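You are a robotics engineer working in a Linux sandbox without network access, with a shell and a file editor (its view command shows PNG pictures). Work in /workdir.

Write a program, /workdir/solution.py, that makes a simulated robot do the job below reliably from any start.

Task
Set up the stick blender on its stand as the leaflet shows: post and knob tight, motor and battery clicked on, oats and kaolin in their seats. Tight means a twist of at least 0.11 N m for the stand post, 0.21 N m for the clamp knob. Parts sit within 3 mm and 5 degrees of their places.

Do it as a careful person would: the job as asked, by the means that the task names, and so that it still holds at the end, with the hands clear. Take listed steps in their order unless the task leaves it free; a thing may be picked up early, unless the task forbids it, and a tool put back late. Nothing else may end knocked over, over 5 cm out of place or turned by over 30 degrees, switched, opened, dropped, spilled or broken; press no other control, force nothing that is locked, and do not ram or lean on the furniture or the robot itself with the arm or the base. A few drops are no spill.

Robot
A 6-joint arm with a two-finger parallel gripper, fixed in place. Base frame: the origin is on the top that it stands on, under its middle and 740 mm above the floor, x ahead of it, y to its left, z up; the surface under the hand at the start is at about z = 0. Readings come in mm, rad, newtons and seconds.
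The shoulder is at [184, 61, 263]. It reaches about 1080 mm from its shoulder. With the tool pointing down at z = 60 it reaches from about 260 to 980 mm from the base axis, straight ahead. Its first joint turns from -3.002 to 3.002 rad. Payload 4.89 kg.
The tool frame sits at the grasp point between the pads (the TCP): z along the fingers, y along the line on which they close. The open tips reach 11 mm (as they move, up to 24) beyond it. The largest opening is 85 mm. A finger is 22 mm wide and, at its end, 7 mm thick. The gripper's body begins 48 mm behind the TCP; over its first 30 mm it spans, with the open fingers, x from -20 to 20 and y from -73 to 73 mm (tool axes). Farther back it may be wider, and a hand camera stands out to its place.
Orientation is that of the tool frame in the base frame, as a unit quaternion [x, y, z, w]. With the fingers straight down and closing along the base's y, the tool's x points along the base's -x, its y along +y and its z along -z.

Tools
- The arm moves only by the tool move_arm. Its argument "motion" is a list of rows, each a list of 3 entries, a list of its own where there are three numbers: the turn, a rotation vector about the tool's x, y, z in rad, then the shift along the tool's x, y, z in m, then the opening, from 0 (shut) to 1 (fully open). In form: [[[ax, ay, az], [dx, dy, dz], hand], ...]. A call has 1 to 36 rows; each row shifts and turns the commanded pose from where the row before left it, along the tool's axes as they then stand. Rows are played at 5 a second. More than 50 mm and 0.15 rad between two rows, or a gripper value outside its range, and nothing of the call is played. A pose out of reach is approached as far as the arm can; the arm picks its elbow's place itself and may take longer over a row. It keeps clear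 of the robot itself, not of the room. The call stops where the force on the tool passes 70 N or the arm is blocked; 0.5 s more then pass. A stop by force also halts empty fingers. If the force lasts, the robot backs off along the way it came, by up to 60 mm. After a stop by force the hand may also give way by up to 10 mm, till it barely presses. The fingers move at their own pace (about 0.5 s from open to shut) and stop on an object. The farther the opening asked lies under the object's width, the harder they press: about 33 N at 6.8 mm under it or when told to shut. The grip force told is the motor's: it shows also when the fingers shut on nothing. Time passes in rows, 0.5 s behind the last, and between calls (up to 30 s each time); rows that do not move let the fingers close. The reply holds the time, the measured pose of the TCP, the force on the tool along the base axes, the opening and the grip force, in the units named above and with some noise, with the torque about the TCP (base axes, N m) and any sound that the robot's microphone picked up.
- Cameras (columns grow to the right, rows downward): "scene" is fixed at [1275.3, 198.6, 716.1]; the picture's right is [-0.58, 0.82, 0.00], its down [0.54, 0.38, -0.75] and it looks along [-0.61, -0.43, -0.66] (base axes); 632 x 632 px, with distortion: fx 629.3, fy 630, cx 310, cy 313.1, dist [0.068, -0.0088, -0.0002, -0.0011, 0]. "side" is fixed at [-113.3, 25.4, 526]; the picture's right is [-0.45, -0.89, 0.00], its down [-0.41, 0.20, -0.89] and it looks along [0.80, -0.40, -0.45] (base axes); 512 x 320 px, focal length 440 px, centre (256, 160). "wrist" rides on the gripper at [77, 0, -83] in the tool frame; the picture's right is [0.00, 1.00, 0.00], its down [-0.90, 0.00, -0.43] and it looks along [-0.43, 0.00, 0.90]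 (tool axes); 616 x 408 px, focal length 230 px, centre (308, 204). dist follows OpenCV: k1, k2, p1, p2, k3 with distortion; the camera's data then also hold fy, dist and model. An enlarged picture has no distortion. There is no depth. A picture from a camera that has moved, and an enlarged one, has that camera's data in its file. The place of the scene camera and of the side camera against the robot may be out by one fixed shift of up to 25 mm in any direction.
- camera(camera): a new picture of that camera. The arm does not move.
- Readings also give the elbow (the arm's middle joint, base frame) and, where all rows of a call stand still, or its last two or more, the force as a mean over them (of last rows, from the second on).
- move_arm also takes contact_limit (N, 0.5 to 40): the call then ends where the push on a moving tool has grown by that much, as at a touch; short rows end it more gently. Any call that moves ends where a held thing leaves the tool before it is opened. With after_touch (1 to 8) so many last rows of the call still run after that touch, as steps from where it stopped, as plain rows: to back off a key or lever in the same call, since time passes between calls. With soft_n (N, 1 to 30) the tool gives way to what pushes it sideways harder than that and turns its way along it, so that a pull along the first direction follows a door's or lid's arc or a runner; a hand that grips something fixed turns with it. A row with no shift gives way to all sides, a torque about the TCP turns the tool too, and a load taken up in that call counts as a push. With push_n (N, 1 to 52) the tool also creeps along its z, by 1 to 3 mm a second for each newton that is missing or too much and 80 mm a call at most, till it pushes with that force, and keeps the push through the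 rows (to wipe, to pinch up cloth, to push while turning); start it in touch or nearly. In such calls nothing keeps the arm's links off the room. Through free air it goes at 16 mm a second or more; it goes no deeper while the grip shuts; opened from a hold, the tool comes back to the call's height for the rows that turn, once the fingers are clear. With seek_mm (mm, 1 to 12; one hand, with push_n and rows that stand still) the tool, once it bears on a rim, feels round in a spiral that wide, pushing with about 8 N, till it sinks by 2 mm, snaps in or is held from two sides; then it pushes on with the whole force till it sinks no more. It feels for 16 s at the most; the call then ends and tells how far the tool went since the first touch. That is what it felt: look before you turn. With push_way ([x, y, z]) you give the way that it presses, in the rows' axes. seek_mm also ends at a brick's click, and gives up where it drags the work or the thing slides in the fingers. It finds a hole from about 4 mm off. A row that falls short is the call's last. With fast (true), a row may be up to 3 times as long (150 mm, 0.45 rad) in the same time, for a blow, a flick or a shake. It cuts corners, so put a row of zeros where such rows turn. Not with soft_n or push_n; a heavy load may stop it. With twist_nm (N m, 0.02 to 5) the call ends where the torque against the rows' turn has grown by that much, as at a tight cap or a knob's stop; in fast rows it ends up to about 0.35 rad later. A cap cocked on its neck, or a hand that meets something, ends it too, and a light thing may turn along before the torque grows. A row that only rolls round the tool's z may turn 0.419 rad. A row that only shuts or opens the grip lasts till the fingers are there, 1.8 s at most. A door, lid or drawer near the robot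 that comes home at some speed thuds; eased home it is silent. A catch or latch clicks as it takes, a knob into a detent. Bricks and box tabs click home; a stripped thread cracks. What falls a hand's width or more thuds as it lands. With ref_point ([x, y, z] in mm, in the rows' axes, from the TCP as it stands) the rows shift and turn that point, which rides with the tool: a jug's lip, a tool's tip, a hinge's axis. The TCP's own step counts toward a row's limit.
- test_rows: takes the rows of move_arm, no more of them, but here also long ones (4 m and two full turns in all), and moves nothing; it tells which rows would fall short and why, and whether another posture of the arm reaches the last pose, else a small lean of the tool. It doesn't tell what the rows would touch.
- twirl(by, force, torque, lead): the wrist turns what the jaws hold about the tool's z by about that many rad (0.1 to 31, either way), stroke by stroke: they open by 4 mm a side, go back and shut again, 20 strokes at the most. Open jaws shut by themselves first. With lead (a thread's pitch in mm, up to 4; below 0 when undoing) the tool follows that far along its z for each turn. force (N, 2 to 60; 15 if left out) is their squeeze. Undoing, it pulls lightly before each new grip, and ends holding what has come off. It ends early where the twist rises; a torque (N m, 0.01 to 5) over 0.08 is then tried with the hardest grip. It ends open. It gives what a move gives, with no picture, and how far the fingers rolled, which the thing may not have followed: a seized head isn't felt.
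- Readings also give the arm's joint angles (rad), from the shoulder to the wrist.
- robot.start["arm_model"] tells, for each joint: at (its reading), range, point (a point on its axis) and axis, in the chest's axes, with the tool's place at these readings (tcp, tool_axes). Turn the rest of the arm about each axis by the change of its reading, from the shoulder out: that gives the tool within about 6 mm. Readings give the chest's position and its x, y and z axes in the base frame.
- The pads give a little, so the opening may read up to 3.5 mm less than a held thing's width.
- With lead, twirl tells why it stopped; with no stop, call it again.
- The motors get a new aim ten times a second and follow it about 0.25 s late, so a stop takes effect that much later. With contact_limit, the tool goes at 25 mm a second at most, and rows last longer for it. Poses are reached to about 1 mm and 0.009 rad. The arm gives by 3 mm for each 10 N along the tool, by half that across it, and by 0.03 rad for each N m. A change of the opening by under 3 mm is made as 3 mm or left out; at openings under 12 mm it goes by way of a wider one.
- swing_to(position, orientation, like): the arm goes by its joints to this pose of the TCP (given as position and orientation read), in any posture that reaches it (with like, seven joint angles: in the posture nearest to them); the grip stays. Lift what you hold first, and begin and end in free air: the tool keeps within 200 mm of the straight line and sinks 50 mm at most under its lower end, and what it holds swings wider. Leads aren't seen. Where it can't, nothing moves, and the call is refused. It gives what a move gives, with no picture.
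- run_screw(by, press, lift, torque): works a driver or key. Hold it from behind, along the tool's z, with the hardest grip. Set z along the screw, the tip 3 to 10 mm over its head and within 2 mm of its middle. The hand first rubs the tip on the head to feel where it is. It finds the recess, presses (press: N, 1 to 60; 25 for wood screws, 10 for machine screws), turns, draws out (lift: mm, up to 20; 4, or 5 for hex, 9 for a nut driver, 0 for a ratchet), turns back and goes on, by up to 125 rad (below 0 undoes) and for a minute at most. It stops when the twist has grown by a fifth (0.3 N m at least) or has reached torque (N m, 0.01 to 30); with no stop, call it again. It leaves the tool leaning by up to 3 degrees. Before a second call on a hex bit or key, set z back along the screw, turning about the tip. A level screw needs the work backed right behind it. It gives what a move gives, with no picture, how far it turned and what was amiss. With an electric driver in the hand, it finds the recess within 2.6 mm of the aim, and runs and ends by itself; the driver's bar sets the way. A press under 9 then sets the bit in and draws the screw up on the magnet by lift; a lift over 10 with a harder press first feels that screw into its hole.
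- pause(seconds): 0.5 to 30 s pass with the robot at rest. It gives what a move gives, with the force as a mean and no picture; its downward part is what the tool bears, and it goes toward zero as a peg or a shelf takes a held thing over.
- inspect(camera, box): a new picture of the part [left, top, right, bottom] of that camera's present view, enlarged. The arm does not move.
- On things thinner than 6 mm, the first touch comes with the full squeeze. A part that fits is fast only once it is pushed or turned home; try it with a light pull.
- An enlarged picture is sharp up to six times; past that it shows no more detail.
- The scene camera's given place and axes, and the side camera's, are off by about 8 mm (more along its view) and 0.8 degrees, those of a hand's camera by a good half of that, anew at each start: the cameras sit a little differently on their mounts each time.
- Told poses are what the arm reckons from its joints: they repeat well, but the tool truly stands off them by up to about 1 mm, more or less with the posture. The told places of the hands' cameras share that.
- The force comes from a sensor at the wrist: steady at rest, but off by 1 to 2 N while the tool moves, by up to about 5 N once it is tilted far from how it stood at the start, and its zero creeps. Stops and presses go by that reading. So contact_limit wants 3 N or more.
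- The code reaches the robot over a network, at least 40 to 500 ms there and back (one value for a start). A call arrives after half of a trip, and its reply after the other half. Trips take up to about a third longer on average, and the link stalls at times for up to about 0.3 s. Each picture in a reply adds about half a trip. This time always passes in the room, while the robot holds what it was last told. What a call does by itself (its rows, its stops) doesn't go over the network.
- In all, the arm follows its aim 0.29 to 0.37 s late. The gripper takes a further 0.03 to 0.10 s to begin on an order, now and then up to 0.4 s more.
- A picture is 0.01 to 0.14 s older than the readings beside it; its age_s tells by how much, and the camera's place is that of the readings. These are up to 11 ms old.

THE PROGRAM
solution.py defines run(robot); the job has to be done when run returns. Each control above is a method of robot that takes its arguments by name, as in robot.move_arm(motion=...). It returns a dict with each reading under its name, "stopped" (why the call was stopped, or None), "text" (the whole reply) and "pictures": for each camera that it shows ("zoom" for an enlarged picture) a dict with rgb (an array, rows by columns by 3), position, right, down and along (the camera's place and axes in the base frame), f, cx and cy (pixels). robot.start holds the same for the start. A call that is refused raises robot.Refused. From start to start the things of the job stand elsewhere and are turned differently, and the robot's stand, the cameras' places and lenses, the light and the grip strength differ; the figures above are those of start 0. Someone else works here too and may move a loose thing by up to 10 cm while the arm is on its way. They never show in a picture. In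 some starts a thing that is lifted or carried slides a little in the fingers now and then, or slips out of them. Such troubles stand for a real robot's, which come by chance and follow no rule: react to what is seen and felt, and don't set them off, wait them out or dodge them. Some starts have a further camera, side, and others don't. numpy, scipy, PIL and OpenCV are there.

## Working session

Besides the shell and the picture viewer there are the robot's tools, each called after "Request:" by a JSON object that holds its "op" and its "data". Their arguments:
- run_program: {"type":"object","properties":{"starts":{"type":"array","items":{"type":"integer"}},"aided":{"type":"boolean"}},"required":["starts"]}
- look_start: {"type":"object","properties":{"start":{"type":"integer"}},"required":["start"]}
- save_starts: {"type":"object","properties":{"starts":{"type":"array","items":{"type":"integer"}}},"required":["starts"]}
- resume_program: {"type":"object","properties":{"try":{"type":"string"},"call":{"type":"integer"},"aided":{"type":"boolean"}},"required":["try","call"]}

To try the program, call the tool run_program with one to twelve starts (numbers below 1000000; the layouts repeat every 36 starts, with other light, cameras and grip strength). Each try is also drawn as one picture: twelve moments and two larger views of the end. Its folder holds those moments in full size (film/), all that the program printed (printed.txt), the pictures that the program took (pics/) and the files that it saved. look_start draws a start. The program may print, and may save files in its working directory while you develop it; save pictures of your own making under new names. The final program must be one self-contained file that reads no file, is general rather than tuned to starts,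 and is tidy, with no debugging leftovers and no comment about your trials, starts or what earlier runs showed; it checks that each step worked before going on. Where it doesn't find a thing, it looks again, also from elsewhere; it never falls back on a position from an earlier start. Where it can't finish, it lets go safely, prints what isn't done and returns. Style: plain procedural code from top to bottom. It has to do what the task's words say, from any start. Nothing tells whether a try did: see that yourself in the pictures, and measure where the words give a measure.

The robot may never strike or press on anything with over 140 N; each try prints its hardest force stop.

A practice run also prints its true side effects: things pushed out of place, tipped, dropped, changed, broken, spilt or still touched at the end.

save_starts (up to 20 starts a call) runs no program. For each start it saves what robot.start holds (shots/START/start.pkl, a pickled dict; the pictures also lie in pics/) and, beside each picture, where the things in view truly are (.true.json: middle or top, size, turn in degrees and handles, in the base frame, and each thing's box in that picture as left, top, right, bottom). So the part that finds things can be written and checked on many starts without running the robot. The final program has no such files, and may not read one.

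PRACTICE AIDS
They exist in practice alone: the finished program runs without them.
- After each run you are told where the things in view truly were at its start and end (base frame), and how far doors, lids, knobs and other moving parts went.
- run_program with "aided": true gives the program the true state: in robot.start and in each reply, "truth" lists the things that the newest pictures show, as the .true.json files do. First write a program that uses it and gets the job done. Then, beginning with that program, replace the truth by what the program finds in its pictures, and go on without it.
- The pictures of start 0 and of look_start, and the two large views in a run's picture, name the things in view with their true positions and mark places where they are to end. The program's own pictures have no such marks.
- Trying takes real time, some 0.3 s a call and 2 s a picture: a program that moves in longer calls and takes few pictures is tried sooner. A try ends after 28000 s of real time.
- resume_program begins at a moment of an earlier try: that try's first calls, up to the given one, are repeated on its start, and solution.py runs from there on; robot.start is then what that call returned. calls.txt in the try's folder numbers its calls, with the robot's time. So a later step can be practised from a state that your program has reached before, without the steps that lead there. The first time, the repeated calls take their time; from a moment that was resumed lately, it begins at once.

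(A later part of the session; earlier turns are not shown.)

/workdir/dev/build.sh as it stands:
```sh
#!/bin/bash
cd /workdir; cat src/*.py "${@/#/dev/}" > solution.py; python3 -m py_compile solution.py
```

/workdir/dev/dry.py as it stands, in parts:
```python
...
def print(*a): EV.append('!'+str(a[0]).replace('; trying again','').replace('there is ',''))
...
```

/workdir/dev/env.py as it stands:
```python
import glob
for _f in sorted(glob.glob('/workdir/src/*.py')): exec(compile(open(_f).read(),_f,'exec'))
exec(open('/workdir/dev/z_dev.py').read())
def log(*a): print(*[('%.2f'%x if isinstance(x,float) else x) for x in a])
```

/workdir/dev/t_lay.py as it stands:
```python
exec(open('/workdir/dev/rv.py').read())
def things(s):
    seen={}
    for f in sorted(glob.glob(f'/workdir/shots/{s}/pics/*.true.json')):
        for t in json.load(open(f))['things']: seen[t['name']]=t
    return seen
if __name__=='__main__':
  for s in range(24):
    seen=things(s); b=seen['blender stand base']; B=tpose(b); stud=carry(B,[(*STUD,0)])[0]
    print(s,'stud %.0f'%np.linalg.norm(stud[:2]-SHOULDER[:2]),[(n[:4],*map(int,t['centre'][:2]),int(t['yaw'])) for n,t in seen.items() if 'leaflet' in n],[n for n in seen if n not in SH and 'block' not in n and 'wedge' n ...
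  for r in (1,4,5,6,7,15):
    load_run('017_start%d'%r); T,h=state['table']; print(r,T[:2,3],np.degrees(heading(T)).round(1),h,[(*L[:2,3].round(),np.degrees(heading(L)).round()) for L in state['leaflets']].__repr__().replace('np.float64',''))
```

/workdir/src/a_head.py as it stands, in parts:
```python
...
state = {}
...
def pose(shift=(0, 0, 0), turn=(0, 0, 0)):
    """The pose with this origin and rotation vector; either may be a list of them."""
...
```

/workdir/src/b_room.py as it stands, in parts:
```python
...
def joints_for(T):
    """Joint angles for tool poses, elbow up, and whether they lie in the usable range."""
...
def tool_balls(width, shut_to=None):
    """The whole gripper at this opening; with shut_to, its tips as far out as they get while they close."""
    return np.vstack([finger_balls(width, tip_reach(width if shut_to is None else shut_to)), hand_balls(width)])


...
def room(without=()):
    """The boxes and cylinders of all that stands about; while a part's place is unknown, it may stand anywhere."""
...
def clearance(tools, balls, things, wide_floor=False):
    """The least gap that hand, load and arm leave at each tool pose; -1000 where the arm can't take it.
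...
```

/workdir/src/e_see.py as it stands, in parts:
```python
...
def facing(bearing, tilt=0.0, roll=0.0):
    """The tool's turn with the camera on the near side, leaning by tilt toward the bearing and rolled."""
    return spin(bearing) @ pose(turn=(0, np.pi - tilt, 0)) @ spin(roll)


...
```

```bash
cd /workdir; cat src/i_steps.py; tail -3 runs/022_start15/log.txt | cut -c100-700; cat dev/e20.py
```

```text
# ---------------------------------------------------------------- keeping track of the stand

def seat_of(name):
    """The part's pose on the base, as the leaflet has it."""
    spot, height = STEPS[name][:2]
    return state["poses"]["base"] @ pose((*spot, height)) @ spin(-np.pi / 2 * (name == "motor"))


def places_for(name):
    """The poses in which the part may be put on, in line with what it goes onto."""
    seat, poses = seat_of(name), state["poses"]
    if name in UNDER:
        under = poses[UNDER[name]]
        off = 0.7 * (under[:3, 3] + under[:3, 2] * (seat[2, 3] - under[2, 3]) - seat[:3, 3]) * (1, 1, 0)
        if name == "holder":
            post = seat @ pose((0, HOLDER_SPAN, 0))
            return (post @ spin(np.clip(off @ seat[:3, 0] / HOLDER_SPAN, -0.04, 0.04)) @ inverse(post) @ seat)[None]
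        seat = pose(off) @ seat
    return seat @ spin(np.radians(np.arange(0, 1 if name in ("jug", "motor") else 360, 15)))


def shifted(name, T):
    """How far a point of the thing is, at the most, from where it was."""
    return np.linalg.norm(corners_of(name, T) - corners_of(name, state["poses"][name]), axis=1).max()


def stand_stays(name):
    """Whether a picture shows the base, or else what the held part goes onto, where it was."""
    for other in ["base"] + [UNDER[name] for _ in range(name in UNDER)]:
        T = state["poses"][other]
        T, share = on_table(other, T, [look(corners_of(other, T))], 6)
        if share > 0.35:
            return shifted(other, T) < 3
    return False


def follow_base(views):
    """Measures the base in these pictures, or else in new ones, and follows it if it has moved."""
    base = state["poses"]["base"]
    T, share = on_table("base", base, views, 6) if views else (base, 0)
    if share < 0.35:
        views = []
        for _ in range(3):
            go_to_see("base", base, 430, views)
            views.append(look())
        chart = chart_of(views, base[:2, 3] - 330, base[:2, 3] + 330, 4.0)
        guesses = [base] + [T for _, T in candidates(chart, "base", np.eye(4), inside_table(chart["cells"]) > 20, 3)]
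        T, share = max((on_table("base", guess, views, 16) for guess in guesses), key=lambda result: result[1])
        T, share = on_table("base", T, [look(corners_of("base", T))] + views, 4)
        if share < 0.28:
            raise Trouble("the base is not to be found")
    if shifted("base", T) > 2.2:
        for name in state["done"]:
            state["poses"][name] = T @ inverse(base) @ state["poses"][name]
        state["poses"]["base"] = T


def measure(name, views, leaning=0.015):
    """Measures a part on the stand anew; True if the pictures show it."""
    T = state["poses"][name]
    steps, turns = np.linspace(-3, 3, 5), name in ("jug", "holder")
    T, share = fit(name, T, views, T @ pose((0, 0, HEIGHTS[name] / 2 * (name != "holder"))), (2, 2, 2, leaning, leaning, 0.06 * turns),
                   grid(steps, steps, steps, [0], [0], steps / 30 if turns else [0]), blur=1.5)
    if share > 0.25:
        state["poses"][name] = T
    return share > 0.25


def sits(name, slack=2.5):
    """Whether the part, as last measured, is within slack mm of where the leaflet has it."""
    off = inverse(seat_of(name)) @ state["poses"][name]
    middle = np.array([0, 0, HEIGHTS[name] / 2 * (name != "holder")])
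    miss = carry(off, [middle])[0] - middle
    turned = abs(heading(off)) if name in ("jug", "holder") else 0
    return np.linalg.norm(miss[:2]) < slack and abs(miss[2] + 0.6) < slack + 0.8 and max(lean(off), turned) < slack / 45


def inspect_step(name, slack):
    """Looks at the part that has just been put on from two sides or more; True if it is seen there."""
    shown = [name] + {"lid": ["shaft"], "holder": ["shaft"], "knob": ["shaft", "holder"]}.get(name, [])
    views, wide, seen = [], [], False
    for count in range(4):
        if count:
            go_to_see(name, state["poses"][name], 280, views)
        views.append(look(np.vstack([corners_of(part, state["poses"][part]) for part in shown])))
        wide.append(look(corners_of("base", state["poses"]["base"])))
        if count:
            follow_base(wide)
            seen = measure(name, views)
            for part in shown[1:]:
                measure(part, views, leaning=0)
            if seen and sits(name, slack):
                break
    return seen


# ---------------------------------------------------------------- fastening

def press(force, rows=8, **options):
    """Pushes the held part straight down with this force; True if it clicks."""
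    down = -state["tool"][2, :3]
    follow(np.array([state["tool"]]), rows, push_n=force, push_way=down.tolist(), **options)
    return "heard:" in state["reply"]["text"] and "thud" not in state["reply"]["text"]


def ease_in(place, allowed):
    """Helps the held part down with a light push; True if it is no higher than allowed then."""
    for options in ({}, {"soft_n": 2}, {"seek_mm": 3}):
        if height_over(place) > allowed:
            press(8, **options)
    return height_over(place) <= allowed


def twist_felt():
    return np.dot(state["reply"]["torque"], -state["tool"][:3, 2])


def tighten(name):
    """Turns the snug part on in one firm grip, by ever smaller steps; True if it is tight then."""
    aim, least, stiffness, _ = THREADS[name]
    zeros = []
    for _ in range(3):
        set_opening(WIDTHS[name] + 8, rest=1)
        zeros.append(twist_felt())
    set_opening(WIDTHS[name] - 12, rest=2)
    felt, turned = [0.0, 0.0], 0.0
    while np.mean(felt[-2:]) < aim and turned < 1.35 * aim / stiffness + 0.1:
        step = np.clip(0.45 * (aim - felt[-1]) / stiffness, 0.014 / stiffness, 0.06 / stiffness)
        move(state["aim"] @ spin(step), rest=2)
        felt.append(twist_felt() - np.mean(zeros))
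        turned += step
    return np.convolve(felt, (0.5, 0.5)).max() > least


def screw_on(name, place):
    """Turns the part, which stands on its thread, till it is tight."""
    high = np.clip(height_over(place), 0, THREADS[name][3])
    state["held"], state["poses"][name] = None, place
    over = pose(place[:3, 3] + sum(GRIP_HEIGHTS[name]) * UP) @ facing(bearing_of(place[:3, 3]))
    set_opening(WIDTHS[name] + 12, rest=1)
    move(raised(over, high) @ spin(heading(inverse(over) @ state["tool"])), 2.0)
    snug = False
    for _ in range(16):
        set_opening(WIDTHS[name] + 12, rest=1)
        roll = -1.0 if snug else joints_for(state["tool"])[0][5]
        follow(swung(state["tool"], raised(over, high) @ spin(roll - joints_for(over)[0][5])))
        settle(state["aim"])
        if snug and tighten(name):
            state["fastened"].add(name)
            return let_go(name)
        if not snug:
            before = state["tool"][2, 3]
            reply = take_in(state["robot"].twirl(by=16, force=12, torque=0.07, lead=PITCH))
            state["aim"], state["opening"] = state["tool"], reply["grip_width"]
            high = max(high - (before - state["tool"][2, 3]), 0)
            if reply["grip_width"] < WIDTHS[name] + 2:
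                let_go(name)
                raise Trouble(f"the {name} has left its thread")
        snug = not snug and bool(reply["stopped"])
    let_go(name)
    raise Stuck(f"the {name} does not get tight")


def click_on(name, place):
    """Pushes the held part home, ever harder, till it clicks."""
    for force in (12, 22, 28):
        clicked = press(force, 10)
        if clicked:
            press(force, 4)
            break
    press(2, 6)
    let_go(name)
    if not clicked:
        push_home(name, place)
    state["fastened"].add(name)


def push_home(name, place):
    """Presses on the part's top with the shut fingers."""
    tips = pose(place[:3, 3] + HEIGHTS[name] * UP) @ pose(turn=turn_of(state["tool"])) @ pose((0, 0, -tip_reach(0)))
    set_opening(0, rest=2)
    travel(raised(tips, 25))
    settle(raised(tips, 25))
    move(raised(state["aim"], -30), 1.5, contact_limit=4)
    clicked = press(20, 8) | press(34, 10)
    press(2, 6)
    high = state["tool"][2, 3] - tips[2, 3]
    move(raised(state["tool"], 30), 10.0)
    if not clicked and not -5 < high < 2.5:
        raise Trouble(f"the {name} does not click on")


# ---------------------------------------------------------------- the job

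def bring(name):
    """Takes the part and brings it over its seat; gives its pose there."""
    rise, looked = STEPS[name][2], False
    for _ in range(5):
        if not state["held"]:
            take(name)
        places = places_for(name)
        cost = cost_at(places @ inverse(state["held"][1]), name, rise, room())
        for place in places[np.argsort(cost)[:min(np.isfinite(cost).sum(), 6)]]:
            if travel(raised(place, rise) @ inverse(state["held"][1]), rest=3, insist=False):
                check_hold()
                if looked or stand_stays(name):
                    return place
                follow_base([])
                looked = True
                break
        else:
            set_down()
    raise Trouble(f"there is no way to put the {name} on")


def put_on(name, slack):
    """One try at a step of the leaflet."""
    rise, free = STEPS[name][2:]
    resting = THREADS[name][3] if name in THREADS else CLICKED.get(name, 0.0)
    place = bring(name)
    lower(place, rise, free, resting)
    if not ease_in(place, resting + 2.0):
        move(raised(place, rise) @ inverse(state["held"][1]), 5.0)
        if not stand_stays(name):
            follow_base([])
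        raise Trouble(f"the {name} does not go down to its seat")
    if name in THREADS:
        screw_on(name, place)
    elif name in CLICKED:
        click_on(name, place)
    else:
        let_go(name)
    state["poses"][name] = place
    if not inspect_step(name, slack):
        search_for(name)
    if not sits(name, 6.0 if name in state["fastened"] else slack):
        raise Trouble(f"the {name} does not sit in its place")


def recover(name):
    """After a mishap, finds out where the parts are; True if the named one sits in its place after all."""
    take_in(state["robot"].pause(seconds=1.0))
    state["aim"] = state["tool"]
    lost = [part for part in STEPS if part not in state["poses"]] + [name] * (name in state["fastened"])
    if state["held"]:
        part = state["held"][0]
        if in_hand():
            lost.remove(part)
            if part != name:
                set_down()
        elif holding():
            put_down_anyhow()
        else:
            let_go(part)
    for part in dict.fromkeys(lost):
        search_for(part)
    if name in state["fastened"] and sits(name, 6.0):
        return True
    state["fastened"].discard(name)
    return name in lost and name not in THREADS and name not in CLICKED and sits(name, 2.2)


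def do_step(name):
    for count, slack in enumerate((2.2, 2.5, 2.8, 3.0, 3.0, 3.0, 3.0)):
        try:
            if not (count and recover(name)):
                put_on(name, slack)
            return
        except Trouble as trouble:
            print(f"{trouble}; trying again")
    raise Trouble(f"the {name} could not be put on")


def clear_off():
    """Puts down what the hand holds and takes it up and away."""
    for way_down in (set_down, put_down_anyhow, lambda: let_go(state["held"][0])):
        try:
            if state["held"]:
                way_down()
            travel(aloft(state["tool"], 480, 480), insist=False)
            return
        except (Trouble, state["robot"].Refused) as trouble:
            print(trouble)


def run(robot):
    state.clear()
    state.update(robot=robot, poses={}, done=[], fastened=set(), fixtures=[], leaflets=[], clutter=[], held=None, unknown=True,
                 seat=np.zeros(6), told_shift=np.zeros(3), opening=FULL_OPENING)
    take_in(robot.start)
    state["aim"] = state["tool"]
    try:
        survey()
        for name in STEPS:
            do_step(name)
            state["done"].append(name)
    except (Trouble, Stuck, robot.Refused) as trouble:
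        print(f"Stopped: {trouble}")
    clear_off()
    missing = [name for name in STEPS if name not in state["done"]]
    astray = [name for name in state["done"] if not sits(name, 3.0)]
    if astray:
        print("Not quite in place: " + ", ".join(astray))
    print("Not done: " + ", ".join(missing) if missing else "The blender is set up.")
 0.00  

of reach, approached as far as the arm can: row 1 (row 1: the arm would meet the robot's body; short by 10
def run(robot):
    dev_begin(robot); state['done']=[]
    move(aloft(state["tool"], 430, 560)); map_room(overlook(480)); state['unknown']=False
    T,half=state['table']; back=np.sign(T[:3,0]@(T[:3,3]-SHOULDER))*T[:3,0]; Ti,h=state['fixtures'][-1]
    face=inverse(Ti)[:3,3]-100*back; L=state['leaflets']; log('half',half,'leaflets',[l[:2,3] for l in L])
    p=(L[0][:3,3]+L[1][:3,3])/2; p=p+back*((face-p)@back-70); p[2]=330
    goal=pose(p)@facing(np.arctan2(back[1],back[0]),0.9,np.pi); set_opening(0)
    travel(goal); move(pose(110*back)@goal,2.0,contact_limit=4)
    tips=carry(state['tool'],[(x,0,tip_reach(0)) for x in(-11,11)]); print('beyond model',((tips-face)@back).max(),'half',half,state['reply']['stopped'])
    move(goal,10.)
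```

```bash
cd /workdir; ls runs/022_start15; tail -3 runs/022_start15/calls.txt | cut -c1-900; cat dev/z_dev.py | head -80
```

```text
calls.txt
film
film.png
log.txt
pics
printed.txt
solution.py
12 24.9 s move_arm
13 34.8 s move_arm
14 35.7 s move_arm
# ---------------------------------------------------------------- DEV ONLY
import time, pickle, traceback
np.set_printoptions(precision=2, suppress=True, linewidth=170)
SH={'stand post':'post','blender motor':'motor','stand blender shaft':'shaft','splash lid':'lid','holder arm':'holder','oats dose jar':'oats','kaolin dose jar':'kaolin','clamp knob':'knob','battery pack':'battery','blending jug':'jug','blender stand base':'base'}
LOG=[]
def log(*a):
    s=' '.join(('%.2f'%x if isinstance(x,float) else str(x)) for x in a)
    with open('log.txt','a') as f: f.write('%6.1f %s\n'%(state['reply']['time_s'] if 'reply' in state else 0,s))
def tpose(t):
    n=SH[t['name']]; T=pose((*t['centre'][:2],0),(0,0,np.radians(t['yaw'])))
    if n=='post' and t['tilt']>45: return T@spin(-np.pi/2*(t['centre'][2]>15))@lying('post')@pose((0,0,-4))
    if n=='motor' and t['tilt']>45: return T@pose((0,0,23),(0,np.pi/2,0))@pose((0,0,-58))@spin(np.pi)
    if n=='holder': return T@pose((0,-37.25,0))
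    if n=='jug': return T@pose((4.5,0,0))
    return T
def rep(tag):
    r=state['reply']
    extra=[l for l in r['text'].split('\n') if not l.startswith(('time_s','position','orientation','force:','torque','grip_w','gripper_f','joint a','elbow','chest','joints allow'))]
    mf=[l[12:] for l in extra if l.startswith('mean force')]; extra=[l[:110] for l in extra if not l.startswith(('mean force','stopped'))]
    log(tag,np.array(r['position']),'F',mf[0] if mf else r['force'],'T',r['torque'],'w',r['grip_width'],(r['stopped'] or '')[:75],' | '.join(extra))
def draw(name,v,T,U,who):
    im=v['rgb'][:,:,::-1].copy()
    for P,c in((T,(0,0,255)),(U,(0,255,0))):
        for u in pixels(v,carry(P,visible_lines(name,P,v)[0])): cv2.circle(im,(int(u[0]*8),int(u[1]*8)),6,c,-1,cv2.LINE_AA,3)
    state['nfit']=state.get('nfit',0)+1
    cv2.imwrite('f%03d_%s_%s.jpg'%(state['nfit'],name,who),im)
def dev_wrap():
    g=globals()
    import sys
    ti=g['take_in']
    def take_in_(reply):
        r=ti(reply); fr=sys._getframe(1); names=[]
        while fr and len(names)<4:
            if fr.f_code.co_name not in('follow','run','take_in_'): names.append(fr.f_code.co_name)
            fr=fr.f_back
        rep('<'.join(names[:2])); return r
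    g['take_in']=take_in_
    ft=g['fit']
    def fit_(name,T,views,*a,**k):
        t=time.process_time(); U,share=ft(name,T,views,*a,**k)
        who=sys._getframe(1).f_code.co_name; state['fits']=state.get('fits',[])[-40:]+[(U,share)]
        if who!='calibrate' and not state.get('quiet'):
            log('  fit',who,name,'share',float(share),'at',U[:3,3],'moved',U[:3,3]-T[:3,3],'turn',np.degrees(turn_of(U@inverse(T))))
            if name!='leaflet': draw(name,views[0],T,U,who)
        return U,share
    g['fit']=fit_
    cf=g['confirm']
    def confirm_(name,T):
        state['quiet']=True; sure,U=cf(name,T); state['quiet']=False
        log('  confirm',name,'up' if upright(T) else 'lying','sure',float(sure),'at',carry(U,[(0,0,MIDDLES.get(name,0))])[0],'yaw %.0f'%np.degrees(heading(U)),'from',carry(T,[(0,0,MIDDLES.get(name,0))])[0],'share/col',state.get('lastshare'),state.get('lastcol'))
        draw(name,state['lastview'],T,U,'confirm'); return sure,U
    g['confirm']=confirm_
    cs=g['colour_score']
    def colour_score_(name,T,view):
        c=cs(name,T,view); state['lastcol']='%.2f'%c; state['lastview']=view; state['lastshare']='%.2f'%max([sh for U,sh in state['fits'][-40:] if U is T]+[0]); return c
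    g['colour_score']=colour_score_
    pc=g['plan_carry']
    def plan_carry_(name,*a,**k):
        t=time.process_time(); p=pc(name,*a,**k)
        if p is None: log('  plan',name,None,time.process_time()-t)
        else:
            A=state['poses'][name]@p[0]; B=p[1]@p[0]
            log('  plan',name,'pick',A[:3,3],A[:3,2],'place',B[:3,3],B[:3,2],time.process_time()-t)
        return p
    g['plan_carry']=plan_carry_
class Spy:
    def __init__(s,r): s.r=r; s.start=r.start; s.Refused=r.Refused; s.T={}; s.L={}; s.note(r.start)
    def note(s,reply):
        for t in reply.get('truth') or []:
            n=SH.get(t['name'],t['name']); v=np.array([*t['centre'],t.get('yaw',0),t.get('tilt',0)],float); o=s.T.get(n)
            held=state.get('held') and state['held'][0]==n
            if o is not None and not held and (np.abs(v[:3]-s.L[n][:3]).max()>=3 or abs(v[4]-s.L[n][4])>=3): log('TRUTH',n,s.L[n],'->',v); s.L[n]=v
            if o is None or held: s.L[n]=v
            s.T[n]=v
        state['truth']=s.T
        return reply
    def __getattr__(s,k):
        f=getattr(s.r,k)
        return lambda *a,**kw: s.note(f(*a,**kw))
_run=run
```

```bash
cd /workdir; cat dev/dry.py; cat dev/dry2.sh; nproc
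```

```text
# dry.py first last : kinematic dry run of the job on shuffled layouts
exec(open('/workdir/dev/rv.py').read())
import sys,time
RUNS=['017_start%d'%s for s in(1,5,6)]+['021_start%d'%s for s in(8,9,10,11,13,16,17,40,43,51)]+['014_start%d'%s for s in(20,38,54,57,84,95)]+['016_start0','016_start3']
exec(open('/workdir/dev/t_lay.py').read().split("if __name__")[0].split('\n',1)[1])
def layout(run):
    f=f'/tmp/lay_{run}.pkl'
    if not os.path.exists(f) and run[:3] in('014','016'):
        s=int(run[9:])%36; P={SH[n]:truth_pose(SH[n],[*t['centre'],t['yaw'],t['tilt']]) for n,t in things(s).items() if n in SH}
        if run[:3]=='014':
            vs=pickle.load(open(f'/workdir/runs/{run}/survey.pkl','rb'))[0]; [v.update(lab=cv2.GaussianBlur(cv2.cvtColor(np.float32(v['rgb'])/255,cv2.COLOR_RGB2Lab),(0,0),0.8)) for v in vs]; state.clear(); state.update(poses={},clutter=[],unknown=False); map_room(vs); state['clutter']=[]
        else: load_run(run); state['leaflets']=state['leaflets'][:2]
        pickle.dump(({k:state[k] for k in('fixtures','leaflets','clutter','table')},P),open(f,'wb'))
    if not os.path.exists(f):
        V=load_views(run); P=([v['poses'] for v in V if len(v['poses'])==11]+[state['poses']])[0]
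        pickle.dump(({k:state[k] for k in('fixtures','leaflets','clutter','table')},P),open(f,'wb'))
    return pickle.load(open(f,'rb'))
class Fake:
    Refused=KeyError
    def __init__(s,T): s.T=T; s.w=85.; s.rows=0; s.obj=None
    def reply(s): return dict(position=s.T[:3,3],orientation=Rotation.from_matrix(s.T[:3,:3]).as_quat(),grip_width=s.w,stopped=None,text='',time_s=s.rows/5,torque=np.zeros(3))
    def pause(s,**k): return s.reply()
    def move_arm(s,motion,**k):
        r=None
        for turn,shift,o in motion:
            assert np.linalg.norm(turn)<0.15 and np.linalg.norm(shift)<0.05
            U=s.T@pose(np.array(shift)*1000,turn); s.rows+=1
            if 'contact_limit' in k and state['held'] and state.get('floor') is not None and (U@state['held'][1])[2,3]<state['floor'] and U[2,3]<s.T[2,3]:
                s.T=raised(U,state['floor']-(U@state['held'][1])[2,3]); r=s.reply(); r['stopped']='touch'; return r
            q,ok=joints_for(U)
            if not ok and q[2]<0.01: EV.append('reach')
            s.T=U; s.w=max(o*85,WIDTHS[state['cur']] if o*85<WIDTHS[state['cur']] and state.get('tips') is None else 0)
        return s.reply()
EV=[]
def look(*a,**k): return {'at':carry(state['tool'],[CAMERA_AT])[0]}
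def in_hand(l=6):
    n,h=state['held']
    if state.pop('fresh',0): state['held']=n,pose(rng.normal(0,1,3)*(1,0.3,1),rng.normal(0,0.02,3)*(0.3*(n in('jug','holder')),1,2*(n=='jug')))@h
    return True
_g=grasp
def grasp(n,g):
    if n!=state['step']: EV.append('moved '+n)
    state['cur']=n; state['fresh']=1; state['floor']=None; EV.append('g'); _g(n,g)
def still_there(n,l): state['poses'][n]=pose((*rng.normal(0,0.4,2),0))@state['poses'][n]; return True
def stand_stays(n): return True
def find_buttons():
    T=state['poses']['motor']; vs=[]
    for _ in range(2): go_to_see('motor',T,260,vs,steep=0.5); vs.append(look())
    if np.linalg.norm(vs[0]['at']-vs[1]['at'])<1: EV.append('nosee')
    if state.get('bt') is None or np.linalg.norm(state['bt']-T[:3,3])>5: state['poses']['motor']=pose(T[:3,3])@spin(rng.uniform(0,7)); state['bt']=T[:3,3]
def inspect_step(n,s): v=[look()]; go_to_see(n,state['poses'][n],280,v); return True
_l=lower
def lower(p,r,f=6.,e=0.): state['floor']=p[2,3]+e; _l(p,r,f,e); state['floor']=None
def press(f,rows=8,**k): return True
def screw_on(n,place):
    state['held'],state['poses'][n]=None,place
    over=pose(place[:3,3]+sum(GRIP_HEIGHTS[n])*UP)@facing(bearing_of(place[:3,3]))
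    if not joints_for(raised(over,THREADS[n][3]))[1]: EV.append('screwreach')
    move(over@spin(heading(inverse(over)@state['tool']))); state['fastened'].add(n); let_go(n)
_d=detours
def detours(*a):
    EV.append('D'); yield from _d(*a)
def search_for(n): raise Stuck('search')
_p=print
_pc=plan_carry
def plan_carry_(n,pl,*a):
    p=_pc(n,pl,*a)
    if os.environ.get('V')==n: _p(n,'seat' if a[-1] else 'halt',state['poses'][n][:3,3].round(),'up' if upright(state['poses'][n]) else 'lying',None if p is None else ((state['poses'][n]@p[0])[:3,2],p[1][:3,3].round(),upright(p[1]),(p[1]@p[0])[:3,2]))
    return p
def print(*a): EV.append('!'+str(a[0]).replace('; trying again','').replace('there is ',''))
for seed in (eval(sys.argv[1]) if __name__=='__main__' else ()):
    rng=np.random.default_rng(seed); run=RUNS[seed%21]; fix,P=layout(run); state.clear(); state.update(fix); state['fixtures']=sum(map(leaflet_boxes,fix['leaflets']),[])+fix['fixtures'][-1:]; EV.clear()
    state.update(poses=dict(P),done=[],fastened=set(),held=None,unknown=False,opening=85.,cur='post')
    if seed>=21:
        names=[n for n in P if n!='base']; spots=[carry(P[n],[(0,40*(n=='holder'),MIDDLES.get(n,0))])[0]*(1,1,0) for n in names]; state['poses']={'base':P['base']}
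        for n in sorted(names,key=lambda n:-HEIGHTS[n]*(n in('post','motor'))-300*(n=='jug')-100*(n in('lid','holder'))):
            for k in range(3000):
                rest=lying(n) if n in('post','motor') and not upright(P[n]) else pose((0,-40*(n=='holder'),0))
                T=pose(spots[rng.integers(10)]+(*rng.normal(0,12+k/20,2),0))@spin(rng.uniform(0,7))@rest
                if overlap(n,T)<-14 and inside_table(part_balls(n,T)[:,:3]).min()>15 and 360<np.linalg.norm(T[:2,3]-SHOULDER[:2])<910: break
            state['poses'][n]=T
    R=Fake(pose((385,-357,444))@facing(-0.8)); state['robot']=R; take_in(R.reply()); state['aim']=state['tool']; t0=time.process_time(); out=[]
    for n in STEPS:
        state['cur']=state['step']=n; EV.clear()
        try: do_step(n); state['done'].append(n)
        except (Trouble,Stuck) as e: EV.append('FAIL')
        ev=[e for e in dict.fromkeys(EV) if e not in('g','D')]; g=EV.count('g')
        if ev or g>1+(n in('post','motor')): out.append(f"{n}[{g} {' '.join(ev)}]")
        if n not in state['done']: dev_save(f'/tmp/dry_{seed}.pkl'); break
    _p(*([seed,'L%d'%(int(run[9:])%36),*out] if out else ['.']),end='; ',flush=True)
#!/bin/bash
cd /workdir; export OMP_NUM_THREADS=1
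timeout 570 python3 dev/dry.py "list($1)[::2]" > /tmp/d1.txt 2>&1 & timeout 570 python3 dev/dry.py "list($1)[1::2]" > /tmp/d2.txt 2>&1; wait; cat /tmp/d1.txt /tmp/d2.txt | cut -c1-3000
2
```

```bash
cd /workdir; cat dev/rv.py | head -30; cat > /tmp/q15.py <<'E'
exec(open('/workdir/dev/rv.py').read())
b=np.array([-0.707,-0.707,0])
for z in (357.8,330):
  for ang in (-0.03,0,0.03):
    g=pose((-117.2,-649.2,z))@facing(np.arctan2(b[1],b[0])+ang,0.9,np.pi)
    print(z,joints_for(g),g[:3,2])
E
python3 /tmp/q15.py; grep -rh "robot's body" runs/*/log.txt | cut -c1-250 | head -20; grep -l "robot's body" runs/*/log.txt
```

```text
exec(open('/workdir/dev/env.py').read())
import json,os
def load_run(run):
    d=f'/workdir/runs/{run}/'
    st=pickle.load(open(d+'state.pkl','rb')); state.clear(); state.update(st); state['reply']={'time_s':0,'grip_width':30}; state['held']=None; state['unknown']=False
    times={int(l.split()[0]):float(l.split()[1]) for l in open(d+'calls.txt') if l[0].isdigit()}
    P=[]
    for f in sorted(glob.glob(d+'pics/*.json')):
        n=int(os.path.basename(f).split('_')[0])
        if n and 'true' not in f: P.append((times.get(n,0),f))
    return sorted(P)
def load_view(f,width=30):
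    p=json.load(open(f)); p['rgb']=cv2.imread(f[:-5]+'.png')[:,:,::-1].copy()
    view=as_view(p); turned=view['axes']@CAMERA_AXES.T
    view["tool"] = pose(view["at"] - state["told_shift"] - turned @ CAMERA_AT, Rotation.from_matrix(turned).as_rotvec())
    balls = tool_balls(width); balls = balls[(balls[:, 2] > -80) & (balls[:, 0] < 30)]
    view["fingers"] = np.c_[carry(view["tool"], balls[:, :3]), balls[:, 3]]; view['held']=None
    return corrected(view)
def load_views(run):
    load_run(run); V=[]
    with open(f'/workdir/runs/{run}/views.pkl','rb') as f:
        while True:
            try: V.append(pickle.load(f))
            except EOFError: return V
def ready(v):
    v=corrected(v); v['rgb']=cv2.imdecode(np.frombuffer(v['jpg'],np.uint8),1)
    v['lab']=cv2.GaussianBlur(cv2.cvtColor(np.float32(v['rgb']) / 255, cv2.COLOR_RGB2Lab), (0, 0), 0.8); return v
def truth_pose(n,t):
    inv={v:k for k,v in SH.items()}; T=tpose({'name':inv[n],'centre':t[:3],'yaw':t[3],'tilt':t[4]})
    if t[4]<45: T[2,3]=t[2]-{'base':15,'holder':7}.get(n,HEIGHTS[n]/2)
357.8 (array([-1.91,  0.29,  1.92,  3.06,  1.94, -2.83]), np.True_) [-0.57 -0.54 -0.62]
357.8 (array([-1.92,  0.29,  1.93,  3.07,  1.91, -2.86]), np.True_) [-0.55 -0.55 -0.62]
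357.8 (array([-1.93,  0.28,  1.94,  3.08,  1.88, -2.89]), np.True_) [-0.54 -0.57 -0.62]
330 (array([-1.91,  0.34,  1.95,  3.13,  1.94, -2.83]), np.True_) [-0.57 -0.54 -0.62]
330 (array([-1.92,  0.33,  1.96,  3.14,  1.91, -2.86]), np.True_) [-0.55 -0.55 -0.62]
330 (array([-1.93,  0.33,  1.97,  3.16,  1.88, -2.89]), np.True_) [-0.54 -0.57 -0.62]
-1.9 500 400 [-2.17 -0.02  1.71  1.69  1.57 -0.27] ['stopped', 'text', 'would fall short', 'pictures'] would fall short: row 25, 26, 27, 28, 29, 30 (row 25: the arm would meet the robot's body; short by 12.0 mm and 0.017 rad; another posture of the a
-1.9 700 400 [-2.09  0.48  1.09  1.57  1.57 -0.19] ['stopped', 'text', 'would fall short', 'pictures'] would fall short: row 24, 25, 26, 27, 28, 29, 30 (row 24: the arm would meet the robot's body; short by 9.0 mm and 0.017 rad; no clear posture reac
-1.9 700 100 [-2.09  0.71  1.52  2.24  1.57 -0.19] ['stopped', 'text', 'would fall short', 'pictures'] would fall short: row 26, 27, 28, 29, 30 (row 26: the arm would meet the robot's body; short by 17.0 mm and 0.017 rad; no clear posture reaches the
-2.3 600 300 [-2.53  0.27  1.63  1.91  1.57 -0.23] ['stopped', 'text', 'would fall short', 'pictures'] would fall short: row 20, 21, 22, 23, 24, 25, 26, 27, 28, 29, 30 (row 20: the arm would meet the robot's body; short by 13.0 mm and 0.017 rad; anot
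-2.6 600 300 [-2.83  0.27  1.63  1.91  1.57 -0.23] ['stopped', 'text', 'would fall short', 'pictures'] would fall short: row 17, 18, 19, 20, 21, 22, 23, 24, 25, 26, 27, 28, 29, 30 (row 17: the arm would meet the robot's body; short by 7.0 mm and 0.01
0 250 100 [-0.57 -0.22  2.82  2.6   1.57 -0.57] ['stopped', 'text', 'would fall short', 'pictures'] would fall short: row 27, 28, 29, 30 (row 27: the arm would meet the robot's body; short by 4.0 mm and 0.0 rad; no clear posture reaches the last pose
out of reach, approached as far as the arm can: row 14 (row 14: the arm would meet the robot's body; short by 5.0 mm and 0.017 rad)
  14.5 travel<overlook [ 113.3 -499.2  478.7] F [0.9, 0.0, -1.0] T [-0.03, 0.07, -0.1] w 85.30  out of reach, approached as far as the arm can: row 5 (row 5: the arm would meet the robot's body; short by 11
  35.7 travel<<module> [-117.5 -648.9  357.7] F [0.4, 1.5, -0.8] T [-0.15, 0.04, 0.08] w 0.00  out of reach, approached as far as the arm can: row 1 (row 1: the arm would meet the robot's body; short by 10
runs/007_start15/log.txt
runs/015_start15/log.txt
runs/022_start15/log.txt
```

View /workdir/runs/022_start15/film.png

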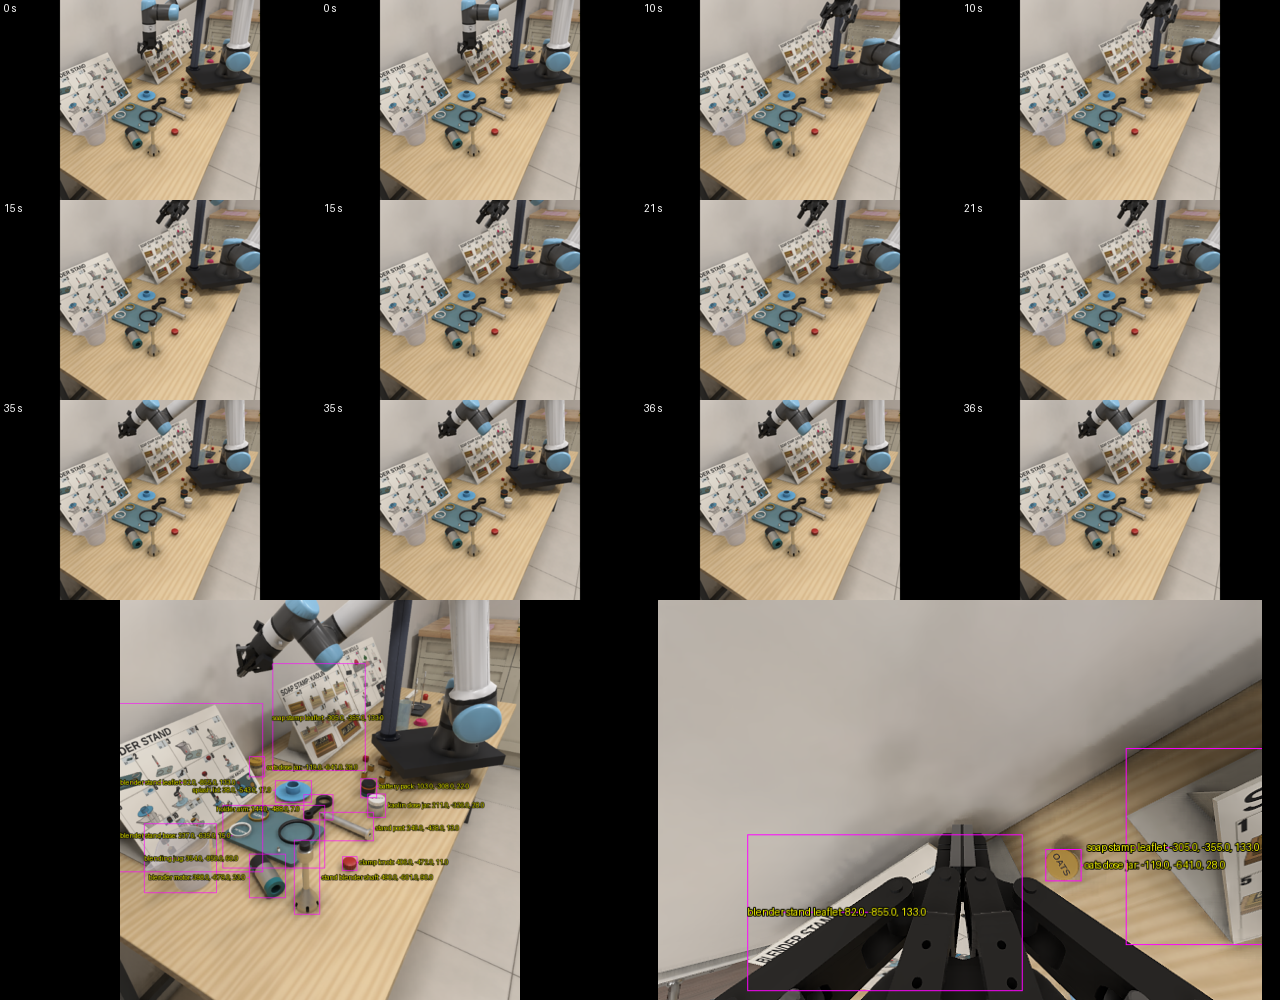

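```bash
cd /workdir; cat >> /tmp/q15.py <<'E'
state.update(fixtures=[],unknown=False,clutter=[],poses={})
for z in (400,357.8,345,330):
    g=pose((-117.2,-649.2,z))@facing(np.arctan2(b[1],b[0]),0.9,np.pi)
    print(z,clearance(g[None],tool_balls(0),room()))
E
python3 /tmp/q15.py | tail -4; dev/build.sh z_dev.py; dev/dry2.sh "range(21)"
```

```text
400 [-0.3]
357.8 [-1.19]
345 [-1.59]
330 [-1.1]
0 L1 jug[2 ]; .; .; .; 8 L16 jug[2 ]; .; .; 14 L2 post[3 ]; 16 L21 motor[3 ]; 18 L23 jug[2 ]; 20 L3 motor[3 ]; .; 3 L8 motor[3 ]; .; .; .; 11 L7 jug[2 ] knob[1 !no room to put the knob down FAIL]; 13 L20 motor[3 ]; .; 17 L12 motor[3 ]; .; 
```

```bash
cd /workdir; cat dev/t_f.py; echo ----; cat dev/t_e.py; echo; V=knob timeout 500 python3 dev/dry.py "[11]"; cat src/e_see.py | head -134
```

```text
exec(open('/workdir/dev/t_e.py').read().split('for s in sys')[0])
def why(T,balls,things):
    q,ok=joints_for(T)
    if not ok: return 'joints '+str(q)
    g=[clearance(T[None],balls,([b],[]),True)[0] for b in things[0]]+[clearance(T[None],balls,([],things[1]),True)[0]]; k=int(np.argmin(g))
    h=(distance(carry(T,balls[:,:3]),([things[0][k]],[]) if k<len(things[0]) else ([],things[1]))-balls[:,3]); return 'box%d/%d gap %.0f hand %.0f ball %s q %s'%(k,len(things[0]),g[k],h.min(),balls[h.argmin()],q)
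if __name__=='__main__':
    n=ld(11); T=state['poses'][n]; th=room(without=(n,)); balls=tool_balls(open_for(n),WIDTHS[n])
    for fs in (True,False):
        g,c=grips_for(n,fs); tools=T@g; gaps=clearance(tools,balls,th,True); print(np.isfinite(cost_at(tools,n,LIFT,th,2.)).sum())
        for k in np.argsort(-gaps)[:2]: print(tools[k][:3,2],why(tools[k],balls,th),'| back',why(tools[k]@pose((0,0,-75)),balls,th)[:28],'| up',why(raised(tools[k],40),balls,th)[:28])
    n=ld(12); name,held=state['held']; places,dis=free_places(name,held_pose()); cost=cost_at(places@inverse(held),name,LIFT,room())+dis; print(np.isfinite(cost).sum(),len(cost))
    balls=loaded_balls(46); th=room(); st=state['tool']
    for k in np.argsort(cost)[:2]:
        goal=raised(places[k],LIFT)@inverse(held); print(goal[:3,3],why(goal,balls,th)); print([x[:3,3] for x in climb(goal,300,balls,th)])
    print([x[:3,3] for x in climb(st,300,balls,th)])
    for h in (0,20,40,60,100): print(h,why(raised(st,h),balls,th))
----
exec(open('/workdir/dev/rv.py').read())
import sys
def ld(s):
    st=pickle.load(open(f'/tmp/dry_{s}.pkl','rb')); state.clear(); state.update(st); state['reply']={'time_s':0,'grip_width':45}; return st['cur']
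for s in sys.argv[1:]:
    n=ld(s)
    if state['held']: print(s,n,'held',state['tool'][:3,3],state['tool'][:3,2],joints_for(state['tool'])[0],clearance(state['tool'][None],loaded_balls(45),room())); continue
    T=state['poses'][n]; th=room(without=(n,)); mid=carry(T,[(0,46*(n=='holder'),MIDDLES.get(n,0))])[0]
    g,c=grips_for(n,True); tools=T@g; balls=tool_balls(open_for(n),WIDTHS[n])
    f=lambda th:np.isfinite(cost_at(tools,n,LIFT,th,2.)).sum()
    nb=sorted((round(float(distance(mid[None],([],cylinders_of(k,U)))[0])),k) for k,U in state['poses'].items() if k not in(n,'base'))[:3]
    print(s,n,mid.round(),'R%.0f'%np.linalg.norm(mid[:2]-SHOULDER[:2]),'ok',f(th),'nofix',f((th[0][:2],th[1])),'nocyl',f((th[0],[])),'none',f(([],[])),'bestgap %.1f'%clearance(tools,balls,th,True).max(),'fix %.0f'%distance(mid[None],(state['fixtures'],[]))[0],'base %.0f'%distance(mid[None],(th[0][-1:],[]))[0],nb,'clut %.0f'%distance(mid[None],([],state['clutter']))[0],'tool',state['tool'][:3,3].round())

11 L7 jug[2 ] knob[1 !no room to put the knob down FAIL]; # ---------------------------------------------------------------- pictures

def corrected(view):
    """The view with the hand camera's measured seat put in for the told one."""
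    seat = state["seat"]
    at = view["told_at"] - state["told_shift"] + view["told_axes"] @ seat[:3]
    return dict(view, at=at, axes=view["told_axes"] @ pose(turn=seat[3:])[:3, :3])


def as_view(picture):
    axes = Rotation.from_matrix(np.stack([picture["right"], picture["down"], picture["along"]], 1)).as_matrix()
    lab = cv2.GaussianBlur(cv2.cvtColor(np.float32(picture["rgb"]) / 255, cv2.COLOR_RGB2Lab), (0, 0), 0.8)
    grain = np.median(np.linalg.norm(lab[:, 2:] - lab[:, :-2], axis=2)) / 2
    at = np.array(picture["position"], float)
    return {"rgb": np.asarray(picture["rgb"]), "lab": lab, "grain": 0.35 + 1.6 * grain, "f": picture["f"],
            "middle": np.array([picture["cx"], picture["cy"]]) - 0.5, "at": at, "axes": axes, "told_at": at, "told_axes": axes,
            "fingers": np.zeros((0, 4))}


def look(points=None, margin=12.0):
    """A picture of the hand camera; with points, enlarged to the part that shows them."""
    robot, tool = state["robot"], state["tool"]
    picture = None
    if points is not None:
        whole = state["robot"].start["pictures"]["wrist"]
        size = np.array(np.shape(whole["rgb"])[1::-1], float)
        guess = {"at": carry(tool, [CAMERA_AT])[0], "axes": tool[:3, :3] @ CAMERA_AXES, "f": whole["f"], "middle": size / 2}
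        uv = np.clip(pixels(guess, points), 0, size)
        half = (np.ptp(uv, axis=0) / 2 + margin * zoom_at(guess, points) + 4)
        half = size / 2 * np.clip((half / (size / 2)).max(), 1 / 6, 1)
        middle = np.clip((uv.min(0) + uv.max(0)) / 2, half, size - half)
        if half[0] < 0.45 * size[0]:
            picture = robot.inspect(camera="wrist", box=[int(k) for k in np.r_[middle - half, middle + half]])["pictures"]["zoom"]
    if picture is None:
        picture = robot.camera(camera="wrist")["pictures"]["wrist"]
    view = as_view(picture)
    turned = view["axes"] @ CAMERA_AXES.T
    view["shift"] = view["at"] - turned @ CAMERA_AT - tool[:3, 3]
    view["tool"] = pose(view["at"] - state["told_shift"] - turned @ CAMERA_AT, Rotation.from_matrix(turned).as_rotvec())
    balls = tool_balls(state["reply"]["grip_width"])
    balls = balls[(balls[:, 2] > -80) & (balls[:, 0] < 30)]
    view["fingers"] = np.c_[carry(view["tool"], balls[:, :3]), balls[:, 3]]
    view["held"] = state["held"] and (state["held"][0], view["tool"] @ state["held"][1])
    return corrected(view)


def behind_fingers(view, points):
    ray = unit(points - view["at"])
    off = view["fingers"][:, :3] - view["at"]
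    along = ray @ off.T
    miss = (off ** 2).sum(1) - along ** 2
    nearer = along < np.linalg.norm(points - view["at"], axis=-1, keepdims=True) + 2
    return ((miss < (view["fingers"][:, 3] + 1) ** 2) & nearer).any(-1)


def hidden(view, points, name):
    """Which points of the named part lie behind the fingers or behind another thing."""
    boxes, cylinders = room(without=(name, "jug", "base", "unknown"))
    cylinders = cylinders[len(state["clutter"]):]
    if view.get("held") and view["held"][0] not in (name, "jug"):
        cylinders += cylinders_of(*view["held"])
    reach = np.linalg.norm(view["at"] - points, axis=1, keepdims=True)
    along = np.minimum(np.arange(3, 240, 8.0), reach - 5)
    if view.get("held") and view["held"][0] != name:
        along = np.hstack([along, np.maximum(reach - np.arange(60, 300, 8.0), 3)])
    rays = points[:, None] + unit(view["at"] - points)[:, None] * along[..., None]
    return (distance(rays, (boxes, cylinders)) < -0.5).any(1) | behind_fingers(view, points)


def corners_of(name, T):
    """Points that span the part."""
    if name == "base":
        return carry(T, grid((-PLATE_HALF[0], PLATE_HALF[0]), (-PLATE_HALF[1], PLATE_HALF[1]), (PLATE_TOP,)))
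    return carry(T, np.vstack([circle((x, y), radius, z)[0][::4] for x, y, radius, *ends in HULLS[name] for z in ends]))


def facing(bearing, tilt=0.0, roll=0.0):
    """The tool's turn with the camera on the near side, leaning by tilt toward the bearing and rolled."""
    return spin(bearing) @ pose(turn=(0, np.pi - tilt, 0)) @ spin(roll)


def bearing_of(point):
    return np.arctan2(point[1] - SHOULDER[1], point[0] - SHOULDER[0])


def calibrate(views):
    """Measures the hand camera's seat, and the base, from pictures of the base taken from several sides."""
    state["told_shift"] = np.mean([view["shift"] for view in views], 0)
    base = state["poses"]["base"]
    search = grid(np.arange(-15, 16, 3.0), np.arange(-15, 16, 3.0), [0], [0], [0], np.arange(-0.06, 0.061, 0.03))
    matches = []
    for view in map(corrected, views):
        T, _ = fit("base", base, [view], base, (10, 10, 0, 0, 0, 0.1), search, blur=4.0)
        T, share = fit("base", T, [view], T, (5, 5, 6, 0.01, 0.01, 0.02), blur=3.0)
        points, tangents = visible_lines("base", T, view)
        if share > 0.5:
            matches.append((view, points) + nearest_edges(view, carry(T, points), tangents @ T[:3, :3].T, 0.8))
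    if len(matches) < 5:
        return False

    def misfit(values, bound):
        state["seat"] = values[3:9]
        T = base @ pose((*values[:2], 0), (0, 0, values[2]))
        errors = [values[3:9] / (3, 3, 3, 0.006, 0.006, 0.006), values[9:] / 0.3]
        for (view, points, uv, across, clear), stray in zip(matches, values[9:].reshape(-1, 3)):
            gaps = ((pixels(corrected(view), carry(T, points) + stray) - uv) * across).sum(1) * clear
            errors.append(bound * np.arctan(gaps / bound) * 30 / np.sqrt(len(points)))
        return np.concatenate(errors)

    values = np.zeros(9 + 3 * len(matches))
    for bound in (20.0, 0.6):
        values = least_squares(misfit, values, x_scale="jac", args=(bound,), max_nfev=12).x
    state["seat"] = values[3:9]
    state["poses"]["base"] = base @ pose((*values[:2], 0), (0, 0, values[2]))
    return np.abs(values[9:]).max() < 1.5


def measure_base():
    """Looks at the base from many sides."""
    middle = state["poses"]["base"][:3, 3]
    views = []
    for roll, pitch, sway, ahead, aside, away in (
            (2.7, 0, 0, 20, -100, 260), (2.7, -0.5, 0, 0, 0, 260), (1.4, 0, 0, 20, 0, 230), (1.4, 0.5, 0, 0, 0, 260),
            (0, 0, 0, 40, -130, 270), (0, 0, 0.5, 0, 0, 240), (0, 0.5, 0, 0, 0, 240), (0, 0, -0.5, 0, 0, 240),
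            (0, 0, 0, 40, 130, 270), (-1.5, 0.4, 0, 0, 0, 260), (-1.5, 0, 0, -20, 0, 340)):
        for more in (0, 40, 90):
            goal = pose(middle) @ facing(bearing_of(middle), 0, roll) @ pose(turn=(sway, pitch, 0))
            goal = aloft(goal @ pose((ahead, aside, -away - more)), 0, 2000)
            if clearance(goal[None], tool_balls(FULL_OPENING), room())[0] > 22 and travel(goal, rest=3, insist=False):
                views.append(look(corners_of("base", state["poses"]["base"])))
                break
    return calibrate(views)
```

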